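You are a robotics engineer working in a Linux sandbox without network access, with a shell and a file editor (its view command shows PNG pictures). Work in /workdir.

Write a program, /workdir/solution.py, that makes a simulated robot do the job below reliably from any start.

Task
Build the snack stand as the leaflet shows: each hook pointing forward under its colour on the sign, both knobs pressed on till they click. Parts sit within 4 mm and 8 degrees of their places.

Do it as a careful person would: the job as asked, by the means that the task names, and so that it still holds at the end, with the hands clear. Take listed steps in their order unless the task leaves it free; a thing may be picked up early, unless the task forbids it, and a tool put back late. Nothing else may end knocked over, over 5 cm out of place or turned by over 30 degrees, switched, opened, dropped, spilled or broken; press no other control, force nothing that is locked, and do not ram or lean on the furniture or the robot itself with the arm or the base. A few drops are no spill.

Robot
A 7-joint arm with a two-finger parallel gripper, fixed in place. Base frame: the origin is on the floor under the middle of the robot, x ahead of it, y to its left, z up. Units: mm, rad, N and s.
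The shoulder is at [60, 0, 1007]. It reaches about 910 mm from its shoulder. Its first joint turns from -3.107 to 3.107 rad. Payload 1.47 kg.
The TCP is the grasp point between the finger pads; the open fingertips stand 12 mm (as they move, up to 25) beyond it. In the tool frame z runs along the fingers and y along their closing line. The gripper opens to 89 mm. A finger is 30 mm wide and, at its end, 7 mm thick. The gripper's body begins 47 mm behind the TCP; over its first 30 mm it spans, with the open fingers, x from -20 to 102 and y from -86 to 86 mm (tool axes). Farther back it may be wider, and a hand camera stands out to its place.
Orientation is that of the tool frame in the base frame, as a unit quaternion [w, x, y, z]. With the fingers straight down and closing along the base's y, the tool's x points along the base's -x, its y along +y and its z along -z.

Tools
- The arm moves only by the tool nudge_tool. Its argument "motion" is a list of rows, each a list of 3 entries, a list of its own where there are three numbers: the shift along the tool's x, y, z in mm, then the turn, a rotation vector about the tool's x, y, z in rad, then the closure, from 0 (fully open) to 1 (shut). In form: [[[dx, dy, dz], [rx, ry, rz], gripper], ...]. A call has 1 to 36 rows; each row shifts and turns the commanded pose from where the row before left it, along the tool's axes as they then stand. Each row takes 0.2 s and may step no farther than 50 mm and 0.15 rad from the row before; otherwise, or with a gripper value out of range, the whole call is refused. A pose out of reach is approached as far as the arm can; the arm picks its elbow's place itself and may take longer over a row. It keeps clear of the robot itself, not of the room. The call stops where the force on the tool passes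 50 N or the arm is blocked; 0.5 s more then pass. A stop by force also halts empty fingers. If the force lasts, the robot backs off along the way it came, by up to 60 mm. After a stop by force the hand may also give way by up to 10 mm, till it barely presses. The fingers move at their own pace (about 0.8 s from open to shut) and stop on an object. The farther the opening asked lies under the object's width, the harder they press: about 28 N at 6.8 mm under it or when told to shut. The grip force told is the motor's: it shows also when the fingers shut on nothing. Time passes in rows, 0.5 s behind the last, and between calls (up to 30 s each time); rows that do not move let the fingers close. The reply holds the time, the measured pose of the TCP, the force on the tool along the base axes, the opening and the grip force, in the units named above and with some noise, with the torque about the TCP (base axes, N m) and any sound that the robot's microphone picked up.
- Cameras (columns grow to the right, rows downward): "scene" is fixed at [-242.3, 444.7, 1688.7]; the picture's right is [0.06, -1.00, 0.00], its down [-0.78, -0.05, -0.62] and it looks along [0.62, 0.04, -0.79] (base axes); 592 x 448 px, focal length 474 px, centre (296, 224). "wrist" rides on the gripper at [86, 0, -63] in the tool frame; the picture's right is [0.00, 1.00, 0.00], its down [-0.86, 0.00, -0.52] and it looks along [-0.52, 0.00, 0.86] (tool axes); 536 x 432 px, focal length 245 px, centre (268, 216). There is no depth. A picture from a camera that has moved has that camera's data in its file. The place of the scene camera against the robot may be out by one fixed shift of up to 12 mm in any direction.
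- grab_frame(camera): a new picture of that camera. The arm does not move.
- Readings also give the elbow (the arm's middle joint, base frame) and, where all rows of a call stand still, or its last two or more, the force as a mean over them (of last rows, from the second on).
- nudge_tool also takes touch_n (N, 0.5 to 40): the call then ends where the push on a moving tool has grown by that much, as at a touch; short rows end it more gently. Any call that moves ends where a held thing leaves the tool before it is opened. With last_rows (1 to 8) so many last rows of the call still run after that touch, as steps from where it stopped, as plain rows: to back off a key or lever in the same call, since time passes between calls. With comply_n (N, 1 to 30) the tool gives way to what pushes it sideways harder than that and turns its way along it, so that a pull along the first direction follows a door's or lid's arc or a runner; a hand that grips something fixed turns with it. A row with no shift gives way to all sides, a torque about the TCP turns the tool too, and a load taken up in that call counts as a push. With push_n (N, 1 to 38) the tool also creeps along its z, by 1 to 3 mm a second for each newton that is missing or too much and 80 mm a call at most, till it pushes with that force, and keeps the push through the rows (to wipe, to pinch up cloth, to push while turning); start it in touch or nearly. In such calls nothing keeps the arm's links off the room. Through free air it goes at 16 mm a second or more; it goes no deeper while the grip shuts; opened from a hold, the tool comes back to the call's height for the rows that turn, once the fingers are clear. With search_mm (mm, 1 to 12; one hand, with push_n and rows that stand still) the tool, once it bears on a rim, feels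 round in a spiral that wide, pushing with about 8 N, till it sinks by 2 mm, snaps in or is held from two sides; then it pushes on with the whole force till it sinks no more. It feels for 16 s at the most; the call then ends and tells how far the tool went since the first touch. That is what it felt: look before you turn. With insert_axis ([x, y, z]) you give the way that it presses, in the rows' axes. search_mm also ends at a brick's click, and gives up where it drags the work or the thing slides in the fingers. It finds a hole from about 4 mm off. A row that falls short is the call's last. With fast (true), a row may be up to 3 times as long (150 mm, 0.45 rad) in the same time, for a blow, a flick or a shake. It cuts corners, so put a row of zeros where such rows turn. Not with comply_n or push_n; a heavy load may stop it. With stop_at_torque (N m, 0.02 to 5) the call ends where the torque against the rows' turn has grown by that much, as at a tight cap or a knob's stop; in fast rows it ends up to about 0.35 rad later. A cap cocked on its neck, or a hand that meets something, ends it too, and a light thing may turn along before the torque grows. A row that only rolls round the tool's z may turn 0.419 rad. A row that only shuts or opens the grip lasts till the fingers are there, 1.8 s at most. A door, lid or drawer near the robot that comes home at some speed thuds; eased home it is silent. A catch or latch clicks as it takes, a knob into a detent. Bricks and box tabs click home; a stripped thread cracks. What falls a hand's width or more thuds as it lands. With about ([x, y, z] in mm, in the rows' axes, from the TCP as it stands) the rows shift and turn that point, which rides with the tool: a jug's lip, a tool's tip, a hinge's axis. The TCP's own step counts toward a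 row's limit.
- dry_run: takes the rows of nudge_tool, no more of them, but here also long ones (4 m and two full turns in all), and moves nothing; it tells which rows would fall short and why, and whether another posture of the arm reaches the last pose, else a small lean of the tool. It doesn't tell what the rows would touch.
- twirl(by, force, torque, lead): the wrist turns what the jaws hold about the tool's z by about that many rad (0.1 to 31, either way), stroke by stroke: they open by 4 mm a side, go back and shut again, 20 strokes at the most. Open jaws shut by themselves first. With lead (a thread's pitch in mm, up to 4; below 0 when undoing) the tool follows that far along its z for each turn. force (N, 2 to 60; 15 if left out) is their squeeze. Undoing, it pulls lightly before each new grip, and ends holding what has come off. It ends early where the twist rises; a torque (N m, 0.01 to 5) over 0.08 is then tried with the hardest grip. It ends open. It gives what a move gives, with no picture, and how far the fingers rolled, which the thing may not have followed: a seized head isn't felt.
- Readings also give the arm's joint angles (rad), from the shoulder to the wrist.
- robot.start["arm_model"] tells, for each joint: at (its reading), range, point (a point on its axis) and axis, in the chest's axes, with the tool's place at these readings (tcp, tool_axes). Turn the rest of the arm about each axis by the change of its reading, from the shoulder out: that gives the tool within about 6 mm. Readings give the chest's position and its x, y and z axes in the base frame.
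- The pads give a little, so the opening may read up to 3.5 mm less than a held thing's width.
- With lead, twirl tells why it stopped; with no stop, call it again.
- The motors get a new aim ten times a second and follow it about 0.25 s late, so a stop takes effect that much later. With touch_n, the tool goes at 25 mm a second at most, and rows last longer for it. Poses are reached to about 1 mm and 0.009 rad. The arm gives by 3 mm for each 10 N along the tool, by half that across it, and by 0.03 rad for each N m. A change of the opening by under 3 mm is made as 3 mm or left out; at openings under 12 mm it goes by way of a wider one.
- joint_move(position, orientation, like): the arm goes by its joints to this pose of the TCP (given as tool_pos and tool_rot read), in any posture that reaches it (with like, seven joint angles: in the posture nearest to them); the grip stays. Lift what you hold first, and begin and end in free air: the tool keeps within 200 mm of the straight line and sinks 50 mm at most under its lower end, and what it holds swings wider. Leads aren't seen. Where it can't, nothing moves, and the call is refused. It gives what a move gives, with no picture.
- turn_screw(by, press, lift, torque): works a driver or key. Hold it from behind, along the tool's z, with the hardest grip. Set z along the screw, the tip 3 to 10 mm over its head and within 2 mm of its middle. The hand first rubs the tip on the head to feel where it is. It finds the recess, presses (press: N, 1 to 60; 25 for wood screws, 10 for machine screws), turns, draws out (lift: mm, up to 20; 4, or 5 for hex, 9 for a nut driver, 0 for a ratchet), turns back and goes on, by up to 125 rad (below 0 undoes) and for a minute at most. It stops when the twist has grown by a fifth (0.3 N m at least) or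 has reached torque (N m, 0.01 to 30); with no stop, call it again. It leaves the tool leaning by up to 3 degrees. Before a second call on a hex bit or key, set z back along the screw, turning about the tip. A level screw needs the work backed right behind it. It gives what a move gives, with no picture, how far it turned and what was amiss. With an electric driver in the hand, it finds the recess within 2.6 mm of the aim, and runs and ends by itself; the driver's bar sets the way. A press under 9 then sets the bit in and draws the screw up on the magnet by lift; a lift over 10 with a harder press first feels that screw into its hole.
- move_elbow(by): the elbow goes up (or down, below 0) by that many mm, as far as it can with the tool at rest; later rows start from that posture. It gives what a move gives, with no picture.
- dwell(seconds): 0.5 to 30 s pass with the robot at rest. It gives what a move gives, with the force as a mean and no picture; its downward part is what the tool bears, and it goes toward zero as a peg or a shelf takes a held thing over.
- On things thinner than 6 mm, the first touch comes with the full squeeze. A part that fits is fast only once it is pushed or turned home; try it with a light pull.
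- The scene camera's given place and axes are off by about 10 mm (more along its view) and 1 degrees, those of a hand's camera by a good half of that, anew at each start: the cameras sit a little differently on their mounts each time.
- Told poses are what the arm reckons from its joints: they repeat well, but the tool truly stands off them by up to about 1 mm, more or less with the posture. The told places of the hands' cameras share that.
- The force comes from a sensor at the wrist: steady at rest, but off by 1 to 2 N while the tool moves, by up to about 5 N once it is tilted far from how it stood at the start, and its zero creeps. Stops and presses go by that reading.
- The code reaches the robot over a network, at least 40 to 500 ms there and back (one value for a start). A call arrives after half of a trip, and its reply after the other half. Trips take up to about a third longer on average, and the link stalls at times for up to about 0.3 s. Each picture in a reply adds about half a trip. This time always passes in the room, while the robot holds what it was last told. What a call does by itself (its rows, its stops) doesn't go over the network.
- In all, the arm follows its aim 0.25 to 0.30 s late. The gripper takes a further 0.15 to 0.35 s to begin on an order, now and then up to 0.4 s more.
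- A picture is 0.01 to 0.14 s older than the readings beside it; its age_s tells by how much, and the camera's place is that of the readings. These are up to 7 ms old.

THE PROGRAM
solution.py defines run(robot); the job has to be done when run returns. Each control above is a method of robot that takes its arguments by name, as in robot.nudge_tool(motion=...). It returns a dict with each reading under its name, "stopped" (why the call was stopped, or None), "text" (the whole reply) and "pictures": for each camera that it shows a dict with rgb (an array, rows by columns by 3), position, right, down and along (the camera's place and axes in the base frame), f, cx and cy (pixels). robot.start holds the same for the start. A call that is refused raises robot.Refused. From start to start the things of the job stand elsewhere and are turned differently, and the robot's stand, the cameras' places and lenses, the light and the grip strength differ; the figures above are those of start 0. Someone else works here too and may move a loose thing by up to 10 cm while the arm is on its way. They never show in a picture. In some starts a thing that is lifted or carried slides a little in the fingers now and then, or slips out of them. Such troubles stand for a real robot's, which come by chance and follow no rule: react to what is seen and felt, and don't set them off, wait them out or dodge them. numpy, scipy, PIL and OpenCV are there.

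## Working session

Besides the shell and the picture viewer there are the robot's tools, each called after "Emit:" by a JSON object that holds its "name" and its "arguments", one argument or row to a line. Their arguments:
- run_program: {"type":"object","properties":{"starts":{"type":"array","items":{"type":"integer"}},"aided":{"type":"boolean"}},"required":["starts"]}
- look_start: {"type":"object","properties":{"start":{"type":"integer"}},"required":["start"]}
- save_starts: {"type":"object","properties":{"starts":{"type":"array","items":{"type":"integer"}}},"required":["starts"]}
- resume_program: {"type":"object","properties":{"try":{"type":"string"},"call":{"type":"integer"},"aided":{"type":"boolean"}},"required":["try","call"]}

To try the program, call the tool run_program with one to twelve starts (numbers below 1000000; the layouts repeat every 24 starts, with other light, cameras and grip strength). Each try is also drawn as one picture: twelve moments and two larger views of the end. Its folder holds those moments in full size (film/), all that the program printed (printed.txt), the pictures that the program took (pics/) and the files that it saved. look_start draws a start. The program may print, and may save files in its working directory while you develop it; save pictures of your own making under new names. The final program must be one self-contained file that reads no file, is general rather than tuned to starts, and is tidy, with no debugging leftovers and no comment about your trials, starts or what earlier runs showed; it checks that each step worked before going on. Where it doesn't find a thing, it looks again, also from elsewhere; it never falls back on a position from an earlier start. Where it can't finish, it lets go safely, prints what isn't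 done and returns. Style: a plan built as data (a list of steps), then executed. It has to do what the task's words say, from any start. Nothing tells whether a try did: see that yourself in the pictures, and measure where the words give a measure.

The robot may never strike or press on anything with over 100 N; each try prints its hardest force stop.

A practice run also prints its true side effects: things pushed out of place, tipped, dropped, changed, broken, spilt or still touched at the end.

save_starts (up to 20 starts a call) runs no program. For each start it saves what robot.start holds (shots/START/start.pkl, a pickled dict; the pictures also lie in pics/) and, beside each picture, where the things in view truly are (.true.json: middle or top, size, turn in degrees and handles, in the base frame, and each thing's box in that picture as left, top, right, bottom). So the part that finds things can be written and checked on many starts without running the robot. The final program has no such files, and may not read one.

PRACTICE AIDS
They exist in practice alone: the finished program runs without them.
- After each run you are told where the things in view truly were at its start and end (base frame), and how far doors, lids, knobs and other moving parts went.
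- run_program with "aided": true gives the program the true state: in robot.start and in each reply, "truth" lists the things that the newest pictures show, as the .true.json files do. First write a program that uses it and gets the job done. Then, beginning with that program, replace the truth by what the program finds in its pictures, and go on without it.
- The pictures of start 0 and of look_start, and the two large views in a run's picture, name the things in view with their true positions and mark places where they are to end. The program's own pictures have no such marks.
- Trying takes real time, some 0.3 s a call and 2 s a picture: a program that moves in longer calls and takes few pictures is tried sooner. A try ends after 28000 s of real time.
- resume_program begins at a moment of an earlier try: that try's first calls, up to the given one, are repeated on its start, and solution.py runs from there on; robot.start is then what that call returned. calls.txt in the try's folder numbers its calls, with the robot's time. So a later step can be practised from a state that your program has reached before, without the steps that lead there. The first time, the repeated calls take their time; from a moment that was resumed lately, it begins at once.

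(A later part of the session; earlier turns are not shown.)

```bash
cd /workdir; wc -l dev/p*.py; ls dev
```

```text
   98 dev/p0_geom.py
  158 dev/p1_shape.py
  104 dev/p2_parts.py
  246 dev/p3_vision.py
   78 dev/p4_scan.py
  393 dev/p5_plan.py
  128 dev/p6_arm.py
  680 dev/p7_job.py
 1885 total
build.sh
debug.py
env.py
exp1.py
exp2.py
hist2.py
inject.py
mkresume.py
mont.py
moves.py
only_stock.py
only_survey.py
p0_geom.py
p1_shape.py
p2_parts.py
p3_vision.py
p4_scan.py
p5_plan.py
p6_arm.py
p7_job.py
t2.sh
t_edge.py
t_fall.py
t_held.py
t_ident.py
t_ident_show.py
t_plan.py
t_slide.py
t_slide_show.py
tools.py
tr.sh
trace.py
```

```bash
cd /workdir/dev; cat p0_geom.py p1_shape.py p2_parts.py
```

```text
"""Builds the snack stand: posts, rail, hooks, sign and knobs, in the leaflet's order.

Things are found by fitting the edges of their models to the pictures. Grips, routes and
viewpoints are chosen against the same models. Units are mm, rad and N; poses are 4 x 4 matrices.
"""

import copy
import itertools
import math
from contextlib import suppress
from dataclasses import dataclass, field
from functools import cache, cached_property, reduce
from typing import Callable

import cv2
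import numpy as np
from scipy.spatial.transform import Rotation

# ---------------------------------------------------------------- geometry

X, Y, UP = np.eye(3)
FINGERS_DOWN = np.diag([1.0, -1.0, -1.0])


def norm(v):
    return np.linalg.norm(v, axis=-1)


def dot(a, b):
    return (a * b).sum(-1)


def unit(v):
    return np.asarray(v, float) / np.maximum(norm(v), 1e-12)[..., None]


def wrap(angle):
    return (angle + math.pi) % math.tau - math.pi


def around(count):
    """So many angles, evenly spread over a full turn."""
    return np.arange(count) * math.tau / count


def turn(vector):
    return Rotation.from_rotvec(vector).as_matrix()


def rotvec(matrix):
    return Rotation.from_matrix(matrix[..., :3, :3]).as_rotvec()


def frame(origin=(0, 0, 0), axes=None):
    pose = np.eye(4)
    pose[:3, 3] = origin
    if axes is not None:
        pose[:3, :3] = axes
    return pose


def spin(angle, axis=UP):
    return frame(axes=turn(axis * angle))


inverse = np.linalg.inv


def apply(pose, points):
    return np.asarray(points, float) @ pose[:3, :3].T + pose[:3, 3]


def shifted(pose, by):
    moved = np.array(pose)
    moved[..., :3, 3] += by
    return moved


def turned_about(pose, point, vector):
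    """A pose turned about one of its points, by a rotation vector of the room."""
    pivot = apply(pose, point)
    return frame(pivot, turn(vector)) @ frame(-pivot) @ pose


def bearing_of(v):
    return math.atan2(v[1], v[0])


def swing(start, end):
    """The shortest turn from one direction to another, as a rotation vector."""
    hinge = np.cross(start, end)
    return (unit(hinge) if norm(hinge) > 1e-9 else X) * math.atan2(norm(hinge), dot(start, end))


def tool_axes(bearing, tilt=0.0):
    """Camera side towards the bearing, fingers swung that way from straight down by tilt."""
    return turn(UP * bearing) @ turn(-Y * tilt) @ FINGERS_DOWN


# ---------------------------------------------------------------- shapes

SKIN = 0.2


class Block:
    """A box between two corners."""

    def __init__(self, low, high):
        self.low, self.high = np.array(low, float), np.array(high, float)

    def corners(self):
        return np.array([np.where(k, self.high, self.low) for k in np.ndindex(2, 2, 2)])

    def covers(self, points):
        return ((points > self.low) & (points < self.high))[..., :2].all(-1)

    def prisms(self):
        return [(frame((self.low + self.high) / 2), [*(self.high - self.low) / 2, 0])]

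    def outline(self, eye):
        c = self.corners()
        return [c[[i, i + bit]] for i in range(8) for bit in (1, 2, 4) if not i & bit]

    def hides(self, points, eye):
        ray = eye - points
        ray[np.abs(ray) < 1e-9] = 1e-9
        a, b = (self.low + SKIN - points) / ray, (self.high - SKIN - points) / ray
        return np.maximum(np.minimum(a, b).max(1), 0) < np.minimum(np.maximum(a, b).min(1), 1)


class Turned:
    """A solid of revolution; the profile lists (height, radius) along the axis."""

    def __init__(self, base, profile, axis=UP, rims=None):
        self.base, self.axis, self.profile = np.array(base, float), unit(axis), profile
        self.rims = profile if rims is None else rims
        self.side = unit(np.cross(self.axis, [0.36, 0.8, 0.1]))
        self.spans = [(a, b) for a, b in zip(profile, profile[1:]) if b[0] > a[0]]

    def circle(self, height, radius, count=25):
        angle = np.linspace(0, math.tau, count)[:, None]
        across = np.cos(angle) * self.side + np.sin(angle) * np.cross(self.axis, self.side)
        return self.base + height * self.axis + radius * across

    def corners(self):
        return np.vstack([self.circle(h, r, 13) for h, r in self.profile])

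    def prisms(self):
        axes = turn(swing(UP, self.axis))
        return [(frame(self.base + self.axis * (h0 + h1) / 2, axes), [0, 0, (h1 - h0) / 2, max(r0, r1)])
                for (h0, r0), (h1, r1) in self.spans]

    def outline(self, eye):
        lines = [self.circle(h, r) for h, r in self.rims]
        height = (eye - self.base) @ self.axis
        out = eye - self.base - height * self.axis
        for (h0, r0), (h1, r1) in self.spans:
            cos = (r0 + (r1 - r0) * (height - h0) / (h1 - h0)) / max(norm(out), 1e-9)
            if abs(cos) < 1:
                for sin in (math.sqrt(1 - cos * cos), -math.sqrt(1 - cos * cos)):
                    way = cos * unit(out) + sin * np.cross(self.axis, unit(out))
                    lines.append(self.base + np.outer([h0, h1], self.axis) + np.outer([r0, r1], way))
        return lines

    def hides(self, points, eye):
        start, ray = points - self.base, eye - points
        h, rise = start @ self.axis, ray @ self.axis + 1e-9
        start, ray = start - np.outer(h, self.axis), ray - np.outer(rise, self.axis)
        hidden = np.zeros(len(points), bool)
        for (h0, r0), (h1, r1) in self.spans:
            slope = (r1 - r0) / (h1 - h0)
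            ta, tb = (h0 + SKIN - h) / rise, (h1 - SKIN - h) / rise
            t0, t1 = np.maximum(np.minimum(ta, tb), 0), np.minimum(np.maximum(ta, tb), 1)
            radius, growth = r0 - SKIN + slope * (h - h0), slope * rise
            a = dot(ray, ray) - growth ** 2 + 1e-12
            b = dot(start, ray) - radius * growth
            c = dot(start, start) - radius ** 2
            for t in (t0, t1, np.clip(-b / a, t0, t1)):
                hidden |= (t0 < t1) & (a * t * t + 2 * b * t + c < 0)
        return hidden


@dataclass
class Hull:
    """Boxes and cylinders to keep apart: their frames, and their half sizes with their radius."""
    frames: np.ndarray
    sizes: np.ndarray

    def __add__(self, other):
        return Hull(np.concatenate([self.frames, other.frames]), np.concatenate([self.sizes, other.sizes]))

    def at(self, pose):
        return Hull(pose @ self.frames, self.sizes)

    @cached_property
    def bounds(self):
        return self.sizes[:, :3] + self.sizes[:, 3:] * [1, 1, 0]

    def gaps(self, poses, other, far=20.0):
        """The gap to the other hull, up to far, when this one is carried to each of the poses."""
        poses = np.reshape(poses, (-1, 1, 4, 4))
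        if len(poses) > 64:
            return np.concatenate([self.gaps(half, other, far) for half in np.array_split(poses, 2)])
        frames = poses @ self.frames
        back = inverse(other.frames)[:, :3]
        local = (frames[..., 3] @ back.reshape(-1, 4).T).reshape(*frames.shape[:2], len(back), 3)
        rough = norm(np.maximum(np.abs(local) - other.bounds, 0)) - norm(self.bounds)[:, None]
        pose, own, its = np.nonzero(rough < far)
        a, b = frames[pose, own, :3].swapaxes(1, 2), other.frames[its, :3].swapaxes(1, 2)
        crosses = np.cross(a[:, :3, None], b[:, None, :3]).reshape(-1, 9, 3)
        ways = unit(np.concatenate([a[:, :3], b[:, :3], crosses + 1e-6], 1))
        room = np.abs(dot(ways, (a - b)[:, 3:]))
        for axes, size in ((a[:, :3], self.sizes[own]), (b[:, :3], other.sizes[its])):
            cos = np.abs(ways @ axes.swapaxes(1, 2))
            room -= dot(cos, size[:, None, :3]) + size[:, 3:] * np.sqrt(np.maximum(1 - cos[..., 2] ** 2, 0))
        gaps = np.full(len(frames), far)
        np.minimum.at(gaps, pose, room.max(1, initial=-np.inf))
        return gaps


class Shape:
    """Solids, marks (polylines) that show on their faces, and rough solids with no known edges."""

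    def __init__(self, solids, marks=(), rough=()):
        self.solids, self.bulk = list(solids), [*solids, *rough]
        self.marks = [np.array(m, float) for m in marks]
        self.corners = np.vstack([s.corners() for s in self.bulk])
        self.middle = (self.corners.min(0) + self.corners.max(0)) / 2
        self.radius = norm(self.corners - self.middle).max()
        self.hull = Hull(*map(np.array, zip(*(p for s in self.bulk for p in s.prisms()))))

    def outline(self, eye, pitch):
        """Points along the edges seen from the eye, pitch radians apart, with their tangents."""
        points, tangents = [np.zeros((0, 3))], [np.zeros((0, 3))]
        for line in [e for s in self.solids for e in s.outline(eye)] + self.marks:
            legs = np.diff(line, axis=0)
            sight = line[:-1] + legs / 2 - eye
            seen = norm(np.cross(legs, sight)) / dot(sight, sight)
            run = np.r_[0, np.cumsum(seen + 1e-9)]
            count = min(int(run[-1] / pitch + 0.3), 40)
            at = (np.arange(count) + 0.5) * run[-1] / max(count, 1)
            leg = np.searchsorted(run, at) - 1
            points.append(line[leg] + legs[leg] * ((at - run[leg]) / np.diff(run)[leg])[:, None])
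            tangents.append(unit(legs[leg]))
        return np.vstack(points), np.vstack(tangents)

    def hides(self, points, eye):
        near = norm(np.cross(unit(points - eye), self.middle - eye)) < self.radius
        if near.any():
            near[near] = np.any([solid.hides(points[near], eye) for solid in self.bulk], 0)
        return near


def ring(centre, radius):
    return Turned(centre, [(0, radius)]).circle(0, radius)


# ---------------------------------------------------------------- the kit
# The board's frame has its origin in the middle of its top, x to the right and y to the back.
# The foot's frame is the same as long as the foot stands where the board has it.

BOARD_HALF, BOARD_THICKNESS = np.array([440.0, 160.0]), 9.0
PLATE_THICKNESS, STAND_Y, SOCKET_TOP = 5.0, 100.0, 37.5
POST_LENGTH, POST_SHOULDER = 263.0, 160.0
RAIL_HEIGHT, SIGN_HEIGHT, KNOB_LENGTH = 22.0, 70.0, 28.0
HOOK_CROWN, HOOK_HEIGHT = 12.0, 30.0
SIDES, FIELDS = (-125.0, 125.0), (-78.0, 0.0, 78.0)

TABLE_RIM = [(x, y, -BOARD_THICKNESS) for x, y in ((-598, 200), (-598, -188.4), (598, -188.4), (598, 200))]
POSTS_KEPT = [(230, 110, 0), (320, 110, 0)]
HOOKS_KEPT = [(210, 20, 45), (290, 20, 45), (370, 20, 45)]
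SIGN_KEPT = (-295, 60, 0)

POST_SEAT = 5.5
RAIL_SEAT = POST_SEAT + POST_SHOULDER
SIGN_SEAT = RAIL_SEAT + RAIL_HEIGHT
HOOK_SEAT = SIGN_SEAT + HOOK_CROWN
KNOB_SEAT = SIGN_SEAT + SIGN_HEIGHT


def field_border(x):
    return [(x + side * 35.7, -2.5, z) for side, z in ((-1, 22), (1, 22), (1, 66), (-1, 66), (-1, 22))]


def rectangle(low, high):
    return [(a[0], b[1], 0) for a, b in ((low, low), (high, low), (high, high), (low, high), (low, low))]


def holders(y, gap, height):
    return [Block((x - 7, y + side * (gap + 2.5) - 2.5, 0), (x + 7, y + side * (gap + 2.5) + 2.5, height))
            for x in (-385, -205) for side in (-1, 1)]


SLAB = Block((*-BOARD_HALF, -BOARD_THICKNESS), (*BOARD_HALF, 0))
TABLE = Block((-700, -300, -40), (700, 500, -BOARD_THICKNESS))
FIXTURES = Shape([Block((-440, 152, 0), (440, 160, 25)), Block((180, 16, 0), (400, 24, 33)),
                  *(Turned(at, [(0, 16), (30, 16)]) for at in POSTS_KEPT),
                  *holders(-70, 5, 10), *holders(60, 3, 30)],
                 rough=[Block((-700, 330, 0), (700, 500, 600))])
BOARD = Shape([SLAB, *FIXTURES.solids], [TABLE_RIM])
PLATE = Block((-144.7, -14.5, 0), (144.7, 129.3, PLATE_THICKNESS))
SOCKETS = Shape([Turned((x, STAND_Y, 0), [(PLATE_THICKNESS, 14), (SOCKET_TOP, 14)]) for x in SIDES])
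FOOT = Shape([PLATE, *SOCKETS.solids], [ring((x, STAND_Y, SOCKET_TOP), r) for x in SIDES for r in (8.3, 10.1)])
SETTING = Shape(BOARD.solids + FOOT.solids, BOARD.marks + FOOT.marks)
SETTING_PLAN = Shape([], [rectangle(-BOARD_HALF, (440, 152)), *[rectangle(PLATE.low, PLATE.high)] * 2],
                     [Block(SLAB.low, SLAB.high - UP)])
LEAFLET = Shape([Block((-210, 0, 0), (210, 2, 303))], rough=[Block((-208, 3, 20), (208, 50, 298))])
LEAFLET_AT = frame((-342, 172, -8), turn(-X * 0.52))

POST = Shape([Turned((0, 0, 0), [(0, 7.8), (POST_SHOULDER, 7.8), (POST_SHOULDER, 3.9), (257, 3.9),
                                 (POST_LENGTH, 1.4)],
                     rims=[(0, 7.8), (POST_SHOULDER, 7.8), (POST_LENGTH, 1.4)])])
RAIL = Shape([Block((-117, -4.2, 0), (117, 4.2, RAIL_HEIGHT)),
              *(Turned((x, 0, 0), [(0, 9), (RAIL_HEIGHT, 9)]) for x in SIDES)],
             [ring((x, 0, z), 4.2) for x in SIDES for z in (0, RAIL_HEIGHT)])
HOOK = Shape([Block((-10.8, -9.6, -HOOK_CROWN), (10.8, 9.6, 0)),
              Block((-10.8, -9.6, -HOOK_HEIGHT), (10.8, -5, -1)),
              Block((-10.8, 5, -HOOK_HEIGHT), (10.8, 9.6, -1)),
              Turned((0, -9.6, -20.4), [(0, 1.3), (78, 1.3)], -Y, []),
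              Turned((0, -87.6, -20.4), [(0, 1.3), (13.4, 1.3)], (0, -12, 6), [(13.4, 1.3)])])
SIGN = Shape([Block((-117, -2.4, 18), (117, 2.4, 69.7)),
              *(Turned((x, 0, 0), [(0, 9.3), (SIGN_HEIGHT, 9.3)]) for x in SIDES)],
             [*(ring((x, 0, z), 4.6) for x in SIDES for z in (0, SIGN_HEIGHT)), *map(field_border, FIELDS)])
KNOB = Shape([Turned((0, 0, 0), [(0, 9.2), (11.2, 9.2), (14.2, 11.3), (23, 11.3), (KNOB_LENGTH, 7)],
                     rims=[(0, 9.2), (23, 11.3), (KNOB_LENGTH, 7)])],
             [ring((0, 0, 0), 5.5)])

# ---------------------------------------------------------------- the hand, in the tool frame

FULL_OPENING = 88.8
LENS = np.array([86.0, 0.0, -63.0])
HAND_BODY = [Block((-24, -52, -80), (24, 52, -45)), Block((-34, -50, -150), (34, 50, -80)),
             Block((-50, -19, -120), (-22, 19, -78)), Turned((0, 0, 0), [(-300, 55), (-150, 55)])]
HAND_CAMERA = [Block((74, -14, -92), (104, 14, -52)), Block((30, -6, -122), (76, 6, -78))]
BETWEEN_PADS = Shape([Block((-13, -2, -12), (13, 2, 22))]).hull
FINGER = ((15, 7, 0, 9), (15, 13, 9, 40), (12, 24, 36, 55), (7, 48, 52, 100))


def finger_reach(opening):
    """How far the fingertips stand beyond the TCP."""
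    return 25 - 13 * (opening / FULL_OPENING) ** 2


def fingers(narrow, wide):
    """Blocks round all that the fingers sweep between two openings."""
    blocks = []
    for (half_width, thickness, front, back), side in itertools.product(FINGER, (-1, 1)):
        inner, outer = sorted((side * narrow / 2, side * (wide / 2 + thickness)))
        blocks.append(Block((-half_width, inner, finger_reach(wide) - back),
                            (half_width, outer, finger_reach(narrow) - front)))
    return blocks


@cache
def hand_hull(narrow, wide, back=0, webbed=True):
    """All that the hand sweeps between two openings and as it draws back; a web fills it behind the pads."""
    camera = [Block(block.low - back * UP, block.high) for block in HAND_CAMERA]
    web = [Block((-12, -wide / 2 - 1, -45), (12, wide / 2 + 1, -12))] * webbed
    return Shape([], rough=HAND_BODY + camera + web + fingers(narrow, wide)).hull
```

```bash
cd /workdir/dev; cat p3_vision.py p4_scan.py
```

```text
# ---------------------------------------------------------------- seeing

def sample(image, pixels, order=cv2.INTER_LINEAR):
    return cv2.remap(image, np.asarray(pixels, np.float32), None, order, borderMode=cv2.BORDER_REPLICATE)


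def slopes_of(image):
    return [cv2.Scharr(image, -1, *way, scale=1 / 32) for way in ((1, 0), (0, 1))]


def clearness_of(across, along, gain):
    """From 0 to 1: how surely a picture that changes so, across and along a line, has an edge there."""
    clear = np.maximum(across - along, 0) * gain
    return clear ** 2 / (clear ** 2 + 1)


CROWD = 16


def weights_of(normals):
    """Weights for the points of an outline, so that those of no one direction outvote the others."""
    return np.minimum(1, CROWD / (np.abs(normals @ normals.T) > 0.97).sum(1))


@dataclass(eq=False)
class Body:
    """A shape at a pose in the room or, when held, in the tool frame."""
    shape: Shape
    pose: np.ndarray
    held: bool = False

    def seen_in(self, view):
        return view.tool @ self.pose if self.held else self.pose

    @property
    def middle(self):
        return apply(self.pose, self.shape.middle)

    @property
    def hull(self):
        return self.shape.hull.at(self.pose)


@dataclass(eq=False)
class Mount:
    """How a camera truly sits, in the frame in which it is said to sit."""
    pose: np.ndarray = field(default_factory=frame)


class Camera:
    """A camera at some moment, with the tool's pose and opening at that moment."""

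    def __init__(self, picture, mount, tool, opening):
        axes = np.array([picture[k] for k in ("right", "down", "along")], float).T
        self.told = frame(picture["position"], Rotation.from_matrix(axes).as_matrix())
        self.focal, self.centre = float(picture["f"]), np.array([picture["cx"], picture["cy"]]) - 0.5
        self.size = np.array(np.shape(picture["rgb"])[1::-1])
        self.mount, self.tool = mount, tool
        self.hand = Body(Shape([], rough=HAND_BODY + fingers(opening - 1, opening + 2)), frame(), True)

    @property
    def pose(self):
        return self.told @ self.mount.pose

    @property
    def eye(self):
        return self.pose[:3, 3]

    def carried_to(self, tool):
        moved = copy.copy(self)
        moved.tool, moved.told = tool, tool @ inverse(self.tool) @ self.told
        return moved

    def project(self, points):
        local = apply(inverse(self.pose), points)
        return local[..., :2] / np.maximum(local[..., 2:], 1e-3) * self.focal + self.centre

    def on_level(self, pixels, height):
        flat = (pixels - self.centre) / self.focal
        rays = np.concatenate([flat, np.ones_like(flat[..., :1])], -1) @ self.pose[:3, :3].T
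        return self.eye + rays * (height - self.eye[2]) / np.minimum(rays[..., 2:], -1e-3)

    def shows(self, points, others=()):
        """Which of the points lie in the picture, hidden neither by the hand nor by the others."""
        pixels = self.project(points)
        clear = ((pixels > 3) & (pixels < self.size - 4)).all(1)
        for body in [self.hand, *others]:
            into = inverse(body.seen_in(self))
            clear[clear] = ~body.shape.hides(apply(into, points[clear]), apply(into, self.eye))
        return clear


class View(Camera):
    """A camera with its picture."""

    def __init__(self, picture, mount, tool, opening):
        super().__init__(picture, mount, tool, opening)
        self.rgb = np.asarray(picture["rgb"], np.float32)
        self.soft = cv2.GaussianBlur(self.rgb, (0, 0), 0.8)
        self.gain = 1 / (0.035 * cv2.GaussianBlur(self.rgb.mean(2), (0, 0), 5) + 1.2)
        self.slopes, self.masks = slopes_of(self.soft), {}

    def edges(self, body, others=(), spacing=3.0):
        """The body's visible edge points: in the room, in the picture, and their normals there."""
        pose = body.seen_in(self)
        points, tangents = body.shape.outline(apply(inverse(pose), self.eye), spacing / self.focal)
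        points, tangents = apply(pose, points), tangents @ pose[:3, :3].T
        clear = self.shows(points, [body, *(o for o in others if o is not body)])
        points, tangents = points[clear], tangents[clear]
        pixels = self.project(points)
        along = unit(self.project(points + 0.1 * tangents) - pixels)
        return points, pixels, along[:, ::-1] * [1, -1]

    def unexplained(self, known):
        """A mask of the picture: 0 along the edges of the known bodies, 1 elsewhere."""
        key = b"".join(body.pose.tobytes() for body in (self.mount, *known))
        if key not in self.masks:
            self.masks = {key: np.ones(self.size[::-1], np.float32)}
            for body in known:
                _, pixels, normals = self.edges(body, known)
                dashes = pixels[:, None] + normals[:, None, ::-1] * [[4, -4], [-4, 4]]
                cv2.polylines(self.masks[key], list(np.rint(dashes).astype(np.int32)), False, 0, 3)
        return self.masks[key]

    def crossings(self, pixels, normals, reach):
        """Offsets along the normals at which the picture has edges, and their clearness."""
        steps = np.arange(-reach - 1, reach + 2.0)
        lines = pixels[:, None] + steps[:, None] * normals[:, None]
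        aside = normals[:, None, ::-1] * [2, -2]
        gx, gy = (sum(sample(s, lines + k * aside, cv2.INTER_CUBIC) for k in (-1, 0, 1)) / 3 for s in self.slopes)
        nx, ny = normals[:, 0, None, None], normals[:, 1, None, None]
        across, along = (np.sqrt((g ** 2).mean(2)) for g in (gx * nx + gy * ny, gx * ny - gy * nx))
        before, here, after = across[:, :-2], across[:, 1:-1], across[:, 2:]
        offsets = steps[1:-1] + np.clip((after - before) / (4 * here - 2 * (before + after) + 1e-9), -0.5, 0.5)
        clearness = clearness_of(here, along[:, 1:-1], 2.2 * sample(self.gain, pixels[:, None]))
        return offsets, (here >= before) * (here > after) * clearness

    def sensitivity(self, points, normals, pivot, axes):
        """Pixels moved along the normals for a shift along, and a turn about, the axes."""
        local = apply(inverse(self.pose), points)
        push = np.c_[normals, -dot(normals, local[:, :2]) / local[:, 2]] * (self.focal / local[:, 2:])
        push = push @ self.pose[:3, :3].T
        return np.c_[push @ axes, np.cross(points - pivot, push) @ axes]


class Freedom:
    """How far a body or a mount may be off: shifts (mm) and turns (rad) in axes at a pivot."""

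    def __init__(self, owner, shifts=(0, 0, 0), turns=(0, 0, 0), pivot=(0, 0, 0), axes=None):
        self.owner, self.start = owner, owner.pose
        self.hub = frame(apply(owner.pose, pivot), owner.pose[:3, :3] if axes is None else axes)
        spread = np.r_[shifts, turns].astype(float)
        self.spread = np.diag(spread)[:, spread > 0]

    def set(self, amounts):
        step = self.spread @ amounts
        self.owner.pose = self.hub @ frame(step[:3], turn(step[3:])) @ inverse(self.hub) @ self.start
        self.pivot = apply(self.hub, step[:3])

    def effect(self, view, body, points, normals):
        if self.owner is view.mount:
            base, sign = view.told, -1
        else:
            base, sign = view.tool if body.held else frame(), self.owner is body
        axes = base[:3, :3] @ self.hub[:3, :3]
        return sign * view.sensitivity(points, normals, apply(base, self.pivot), axes) @ self.spread


def agreement(moves, offsets, clearness, blur):
    return clearness * np.exp(-0.5 * ((offsets - moves[:, None]) / blur) ** 2)


def settle(slopes, offsets, clearness, known, step, blurs):
    """Robust least squares from a first step; gives the step and how well the edges then agree."""
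    for blur in blurs:
        votes = agreement(slopes @ step, offsets, clearness, blur)
        total = votes.sum(1) + 1e-9
        weighted = slopes.T * (total / (total + 0.5) / blur ** 2)
        step = np.linalg.solve(weighted @ slopes + np.eye(len(step)),
                               weighted @ ((votes * offsets).sum(1) / total) - known)
    score = agreement(slopes @ step, offsets, clearness, blurs[-1]).max(1).sum()
    return step, score - 0.5 * norm(known + step) ** 2


def promising_steps(slopes, offsets, clearness, reach, count):
    """The best of many trial steps, scored against widened edges."""
    blur = max(1.2, reach / 8)
    grid = np.arange(-reach - 1, reach + 2)
    table = np.stack([agreement(np.full(len(slopes), g), offsets, clearness, blur).max(1) for g in grid], 1)
    table[:, [0, -1]] = 0
    rows = np.arange(0, len(slopes), 1 + len(slopes) // 500)
    random = np.random.default_rng(0)
    steps = np.zeros((1, slopes.shape[1]))
    for width in (1.0, 0.4, 0.15):
        seeds = steps[random.integers(len(steps), size=1500)]
        steps = np.vstack([steps, seeds + width * random.normal(size=seeds.shape)])
        cells = np.clip(np.rint(steps @ slopes[rows].T).astype(int) + reach + 1, 0, len(grid) - 1)
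        steps = steps[np.argsort(0.5 * (steps ** 2).sum(1) - table[rows, cells].sum(1))[:40]]
    return steps[::len(steps) // count], blur


def fit(views, bodies, freedoms, others=(), reach=8):
    """Moves what is free until the bodies' edges lie on those of the pictures."""
    sizes = np.cumsum([f.spread.shape[1] for f in freedoms])
    amounts = np.zeros(sizes[-1])
    for span in (reach, 4, 3, 0):
        for freedom, part in zip(freedoms, np.split(amounts, sizes[:-1])):
            freedom.set(part)
        found = []
        for view in views if span else ():
            for body in bodies:
                points, pixels, normals = view.edges(body, [*bodies, *others])
                if len(points):
                    slopes = np.hstack([f.effect(view, body, points, normals) for f in freedoms])
                    offsets, clearness = view.crossings(pixels, normals, span)
                    found.append((slopes, offsets, clearness * (weights_of(normals)[:, None] if FITW else 1)))
        if not found:
            break
        slopes, offsets, clearness = (np.vstack(column) for column in zip(*found))
        steps, blurs = [0 * amounts], [1.2, 0.9, 0.8, 0.8]
        if span > 4:
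            steps, blur = promising_steps(slopes, offsets, clearness, span, 5)
            blurs = np.geomspace(blur, 1.0, 6)
        tries = [settle(slopes, offsets, clearness, amounts, step, blurs) for step in steps]
        amounts = amounts + max(tries, key=lambda t: t[1])[0]


FITW, MASK = True, True


def support(views, body, others=()):
    """The share of a body's visible edges that the pictures bear out, and their count.

    Edges that the other bodies account for are left out.
    """
    borne, count = 0.0, 0.0
    for view in views:
        points, pixels, normals = view.edges(body, others)
        if len(points):
            weights = weights_of(normals)
            if MASK:
                weights *= sample(view.unexplained([o for o in others if o is not body]), pixels[:, None])[:, 0]
            borne += weights @ agreement(np.zeros(len(points)), *view.crossings(pixels, normals, 2), 0.8).max(1)
            count += weights.sum()
    return borne / (count + 5), count

# ---------------------------------------------------------------- searching pictures

DIRECTIONS, LAYER, UNSEEN = 8, 6.0, 0.15


def open_ground(view, known, height):
    """A mask of the picture: 1 where a level shows, away from the edges of the known bodies."""
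    grid = np.dstack(np.meshgrid(*(np.arange(1.5, n, 4) for n in view.size)))
    free = view.shows(view.on_level(grid, height).reshape(-1, 3), known).reshape(grid.shape[:2])
    mask = cv2.resize(free.astype(np.float32), tuple(view.size), interpolation=cv2.INTER_NEAREST)
    return mask * view.unexplained(known)


def edge_sheet(views, masks, points, pool):
    """How clearly each of a grid of points lies on an edge, for each direction of the edge's normal."""
    total, weight = 0.1 * UNSEEN, 0.1
    widen = np.ones((pool | 1, pool | 1), np.uint8)
    for view, mask in zip(views, masks):
        pixels = view.project(points)
        gx, gy = slopes_of(sample(view.soft, pixels))
        xx, xy, yy = (cv2.transform(a * b, np.full((1, 3), 1 / 3)) for a, b in ((gx, gx), (gx, gy), (gy, gy)))
        gain, seen = sample(view.gain, pixels), sample(mask, pixels)
        layers = []
        for k in range(DIRECTIONS):
            cos, sin = math.cos(k * math.pi / DIRECTIONS), math.sin(k * math.pi / DIRECTIONS)
            power = xx * cos ** 2 + xy * (2 * cos * sin) + yy * sin ** 2
            across, along = np.sqrt(np.abs(power)), np.sqrt(np.abs(xx + yy - power))
            line = np.zeros((3, 3), np.uint8)
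            line[1 + round(sin), 1 + round(cos)] = line[1 - round(sin), 1 - round(cos)] = 1
            ridge = (across >= cv2.dilate(across, line)) * clearness_of(across, along, gain) * seen
            layers.append(cv2.dilate(ridge, widen)[::pool, ::pool])
        total, weight = total + np.array(layers), weight + cv2.dilate(seen, widen)[::pool, ::pool]
    return total / weight


def plan_view(shape, rest, spacing, most=80):
    """Edge points and their tangents, of a shape that lies in a rest pose and is seen from above."""
    eye = apply(inverse(rest), 1e4 * UP)
    points, tangents = shape.outline(eye, spacing / 1e4)
    seen = np.nonzero(~shape.hides(points, eye))[0]
    seen = seen[np.linspace(0, len(seen) - 1, min(most, len(seen))).astype(int)]
    return apply(rest, points[seen]), tangents[seen] @ rest[:3, :3].T


def scan(views, known, shape, rests, base, area, cell, pool=2, relief=lambda points: 0, count=3):
    """The likeliest poses, with their scores, of a shape that rests within an area of the base frame."""
    step = cell * pool
    rim = math.ceil(shape.radius / step) + 1
    low, high = np.array(area, float)
    columns, rows = ((high - low) // step + 1).astype(int)
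    grid = np.dstack(np.meshgrid(*(np.arange(-rim * pool, (n + rim) * pool) * cell for n in (columns, rows)), 0.0))
    grid[..., :2] += low
    grid[..., 2] = relief(grid)
    masks = [open_ground(view, known, base[2, 3] + 8) for view in views]
    sheets, found = {}, []
    for rest in rests:
        points, tangents = plan_view(shape, rest, cell)
        layers = np.rint(points[:, 2] / LAYER).astype(int)
        for layer in set(layers) - set(sheets):
            sheets[layer] = edge_sheet(views, masks, apply(base, grid + layer * LAYER * UP), pool)
        best, best_yaw = np.zeros((2, rows, columns), np.float32)
        for yaw in around(max(24, round(4 * shape.radius / step))):
            cells = np.rint(apply(spin(yaw), points)[:, :2] / step).astype(int) + rim
            normals = np.arctan2(tangents[:, 1], tangents[:, 0]) + yaw + math.pi / 2
            ways = np.rint(normals / math.pi * DIRECTIONS).astype(int) % DIRECTIONS
            score = np.zeros_like(best)
            for layer, way, (x, y) in zip(layers, ways, cells):
                score += sheets[layer][way, y:y + rows, x:x + columns]
            best_yaw[score > best] = yaw
            best = np.maximum(best, score)
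        for _ in range(count):
            y, x = np.unravel_index(best.argmax(), best.shape)
            place = frame(grid[(y + rim) * pool, (x + rim) * pool]) @ spin(best_yaw[y, x])
            found.append((best[y, x] / len(points), base @ place @ rest))
            cv2.circle(best, (int(x), int(y)), round(max(16, shape.radius / 4) / step), 0, -1)
    return sorted(found, key=lambda f: -f[0])
```

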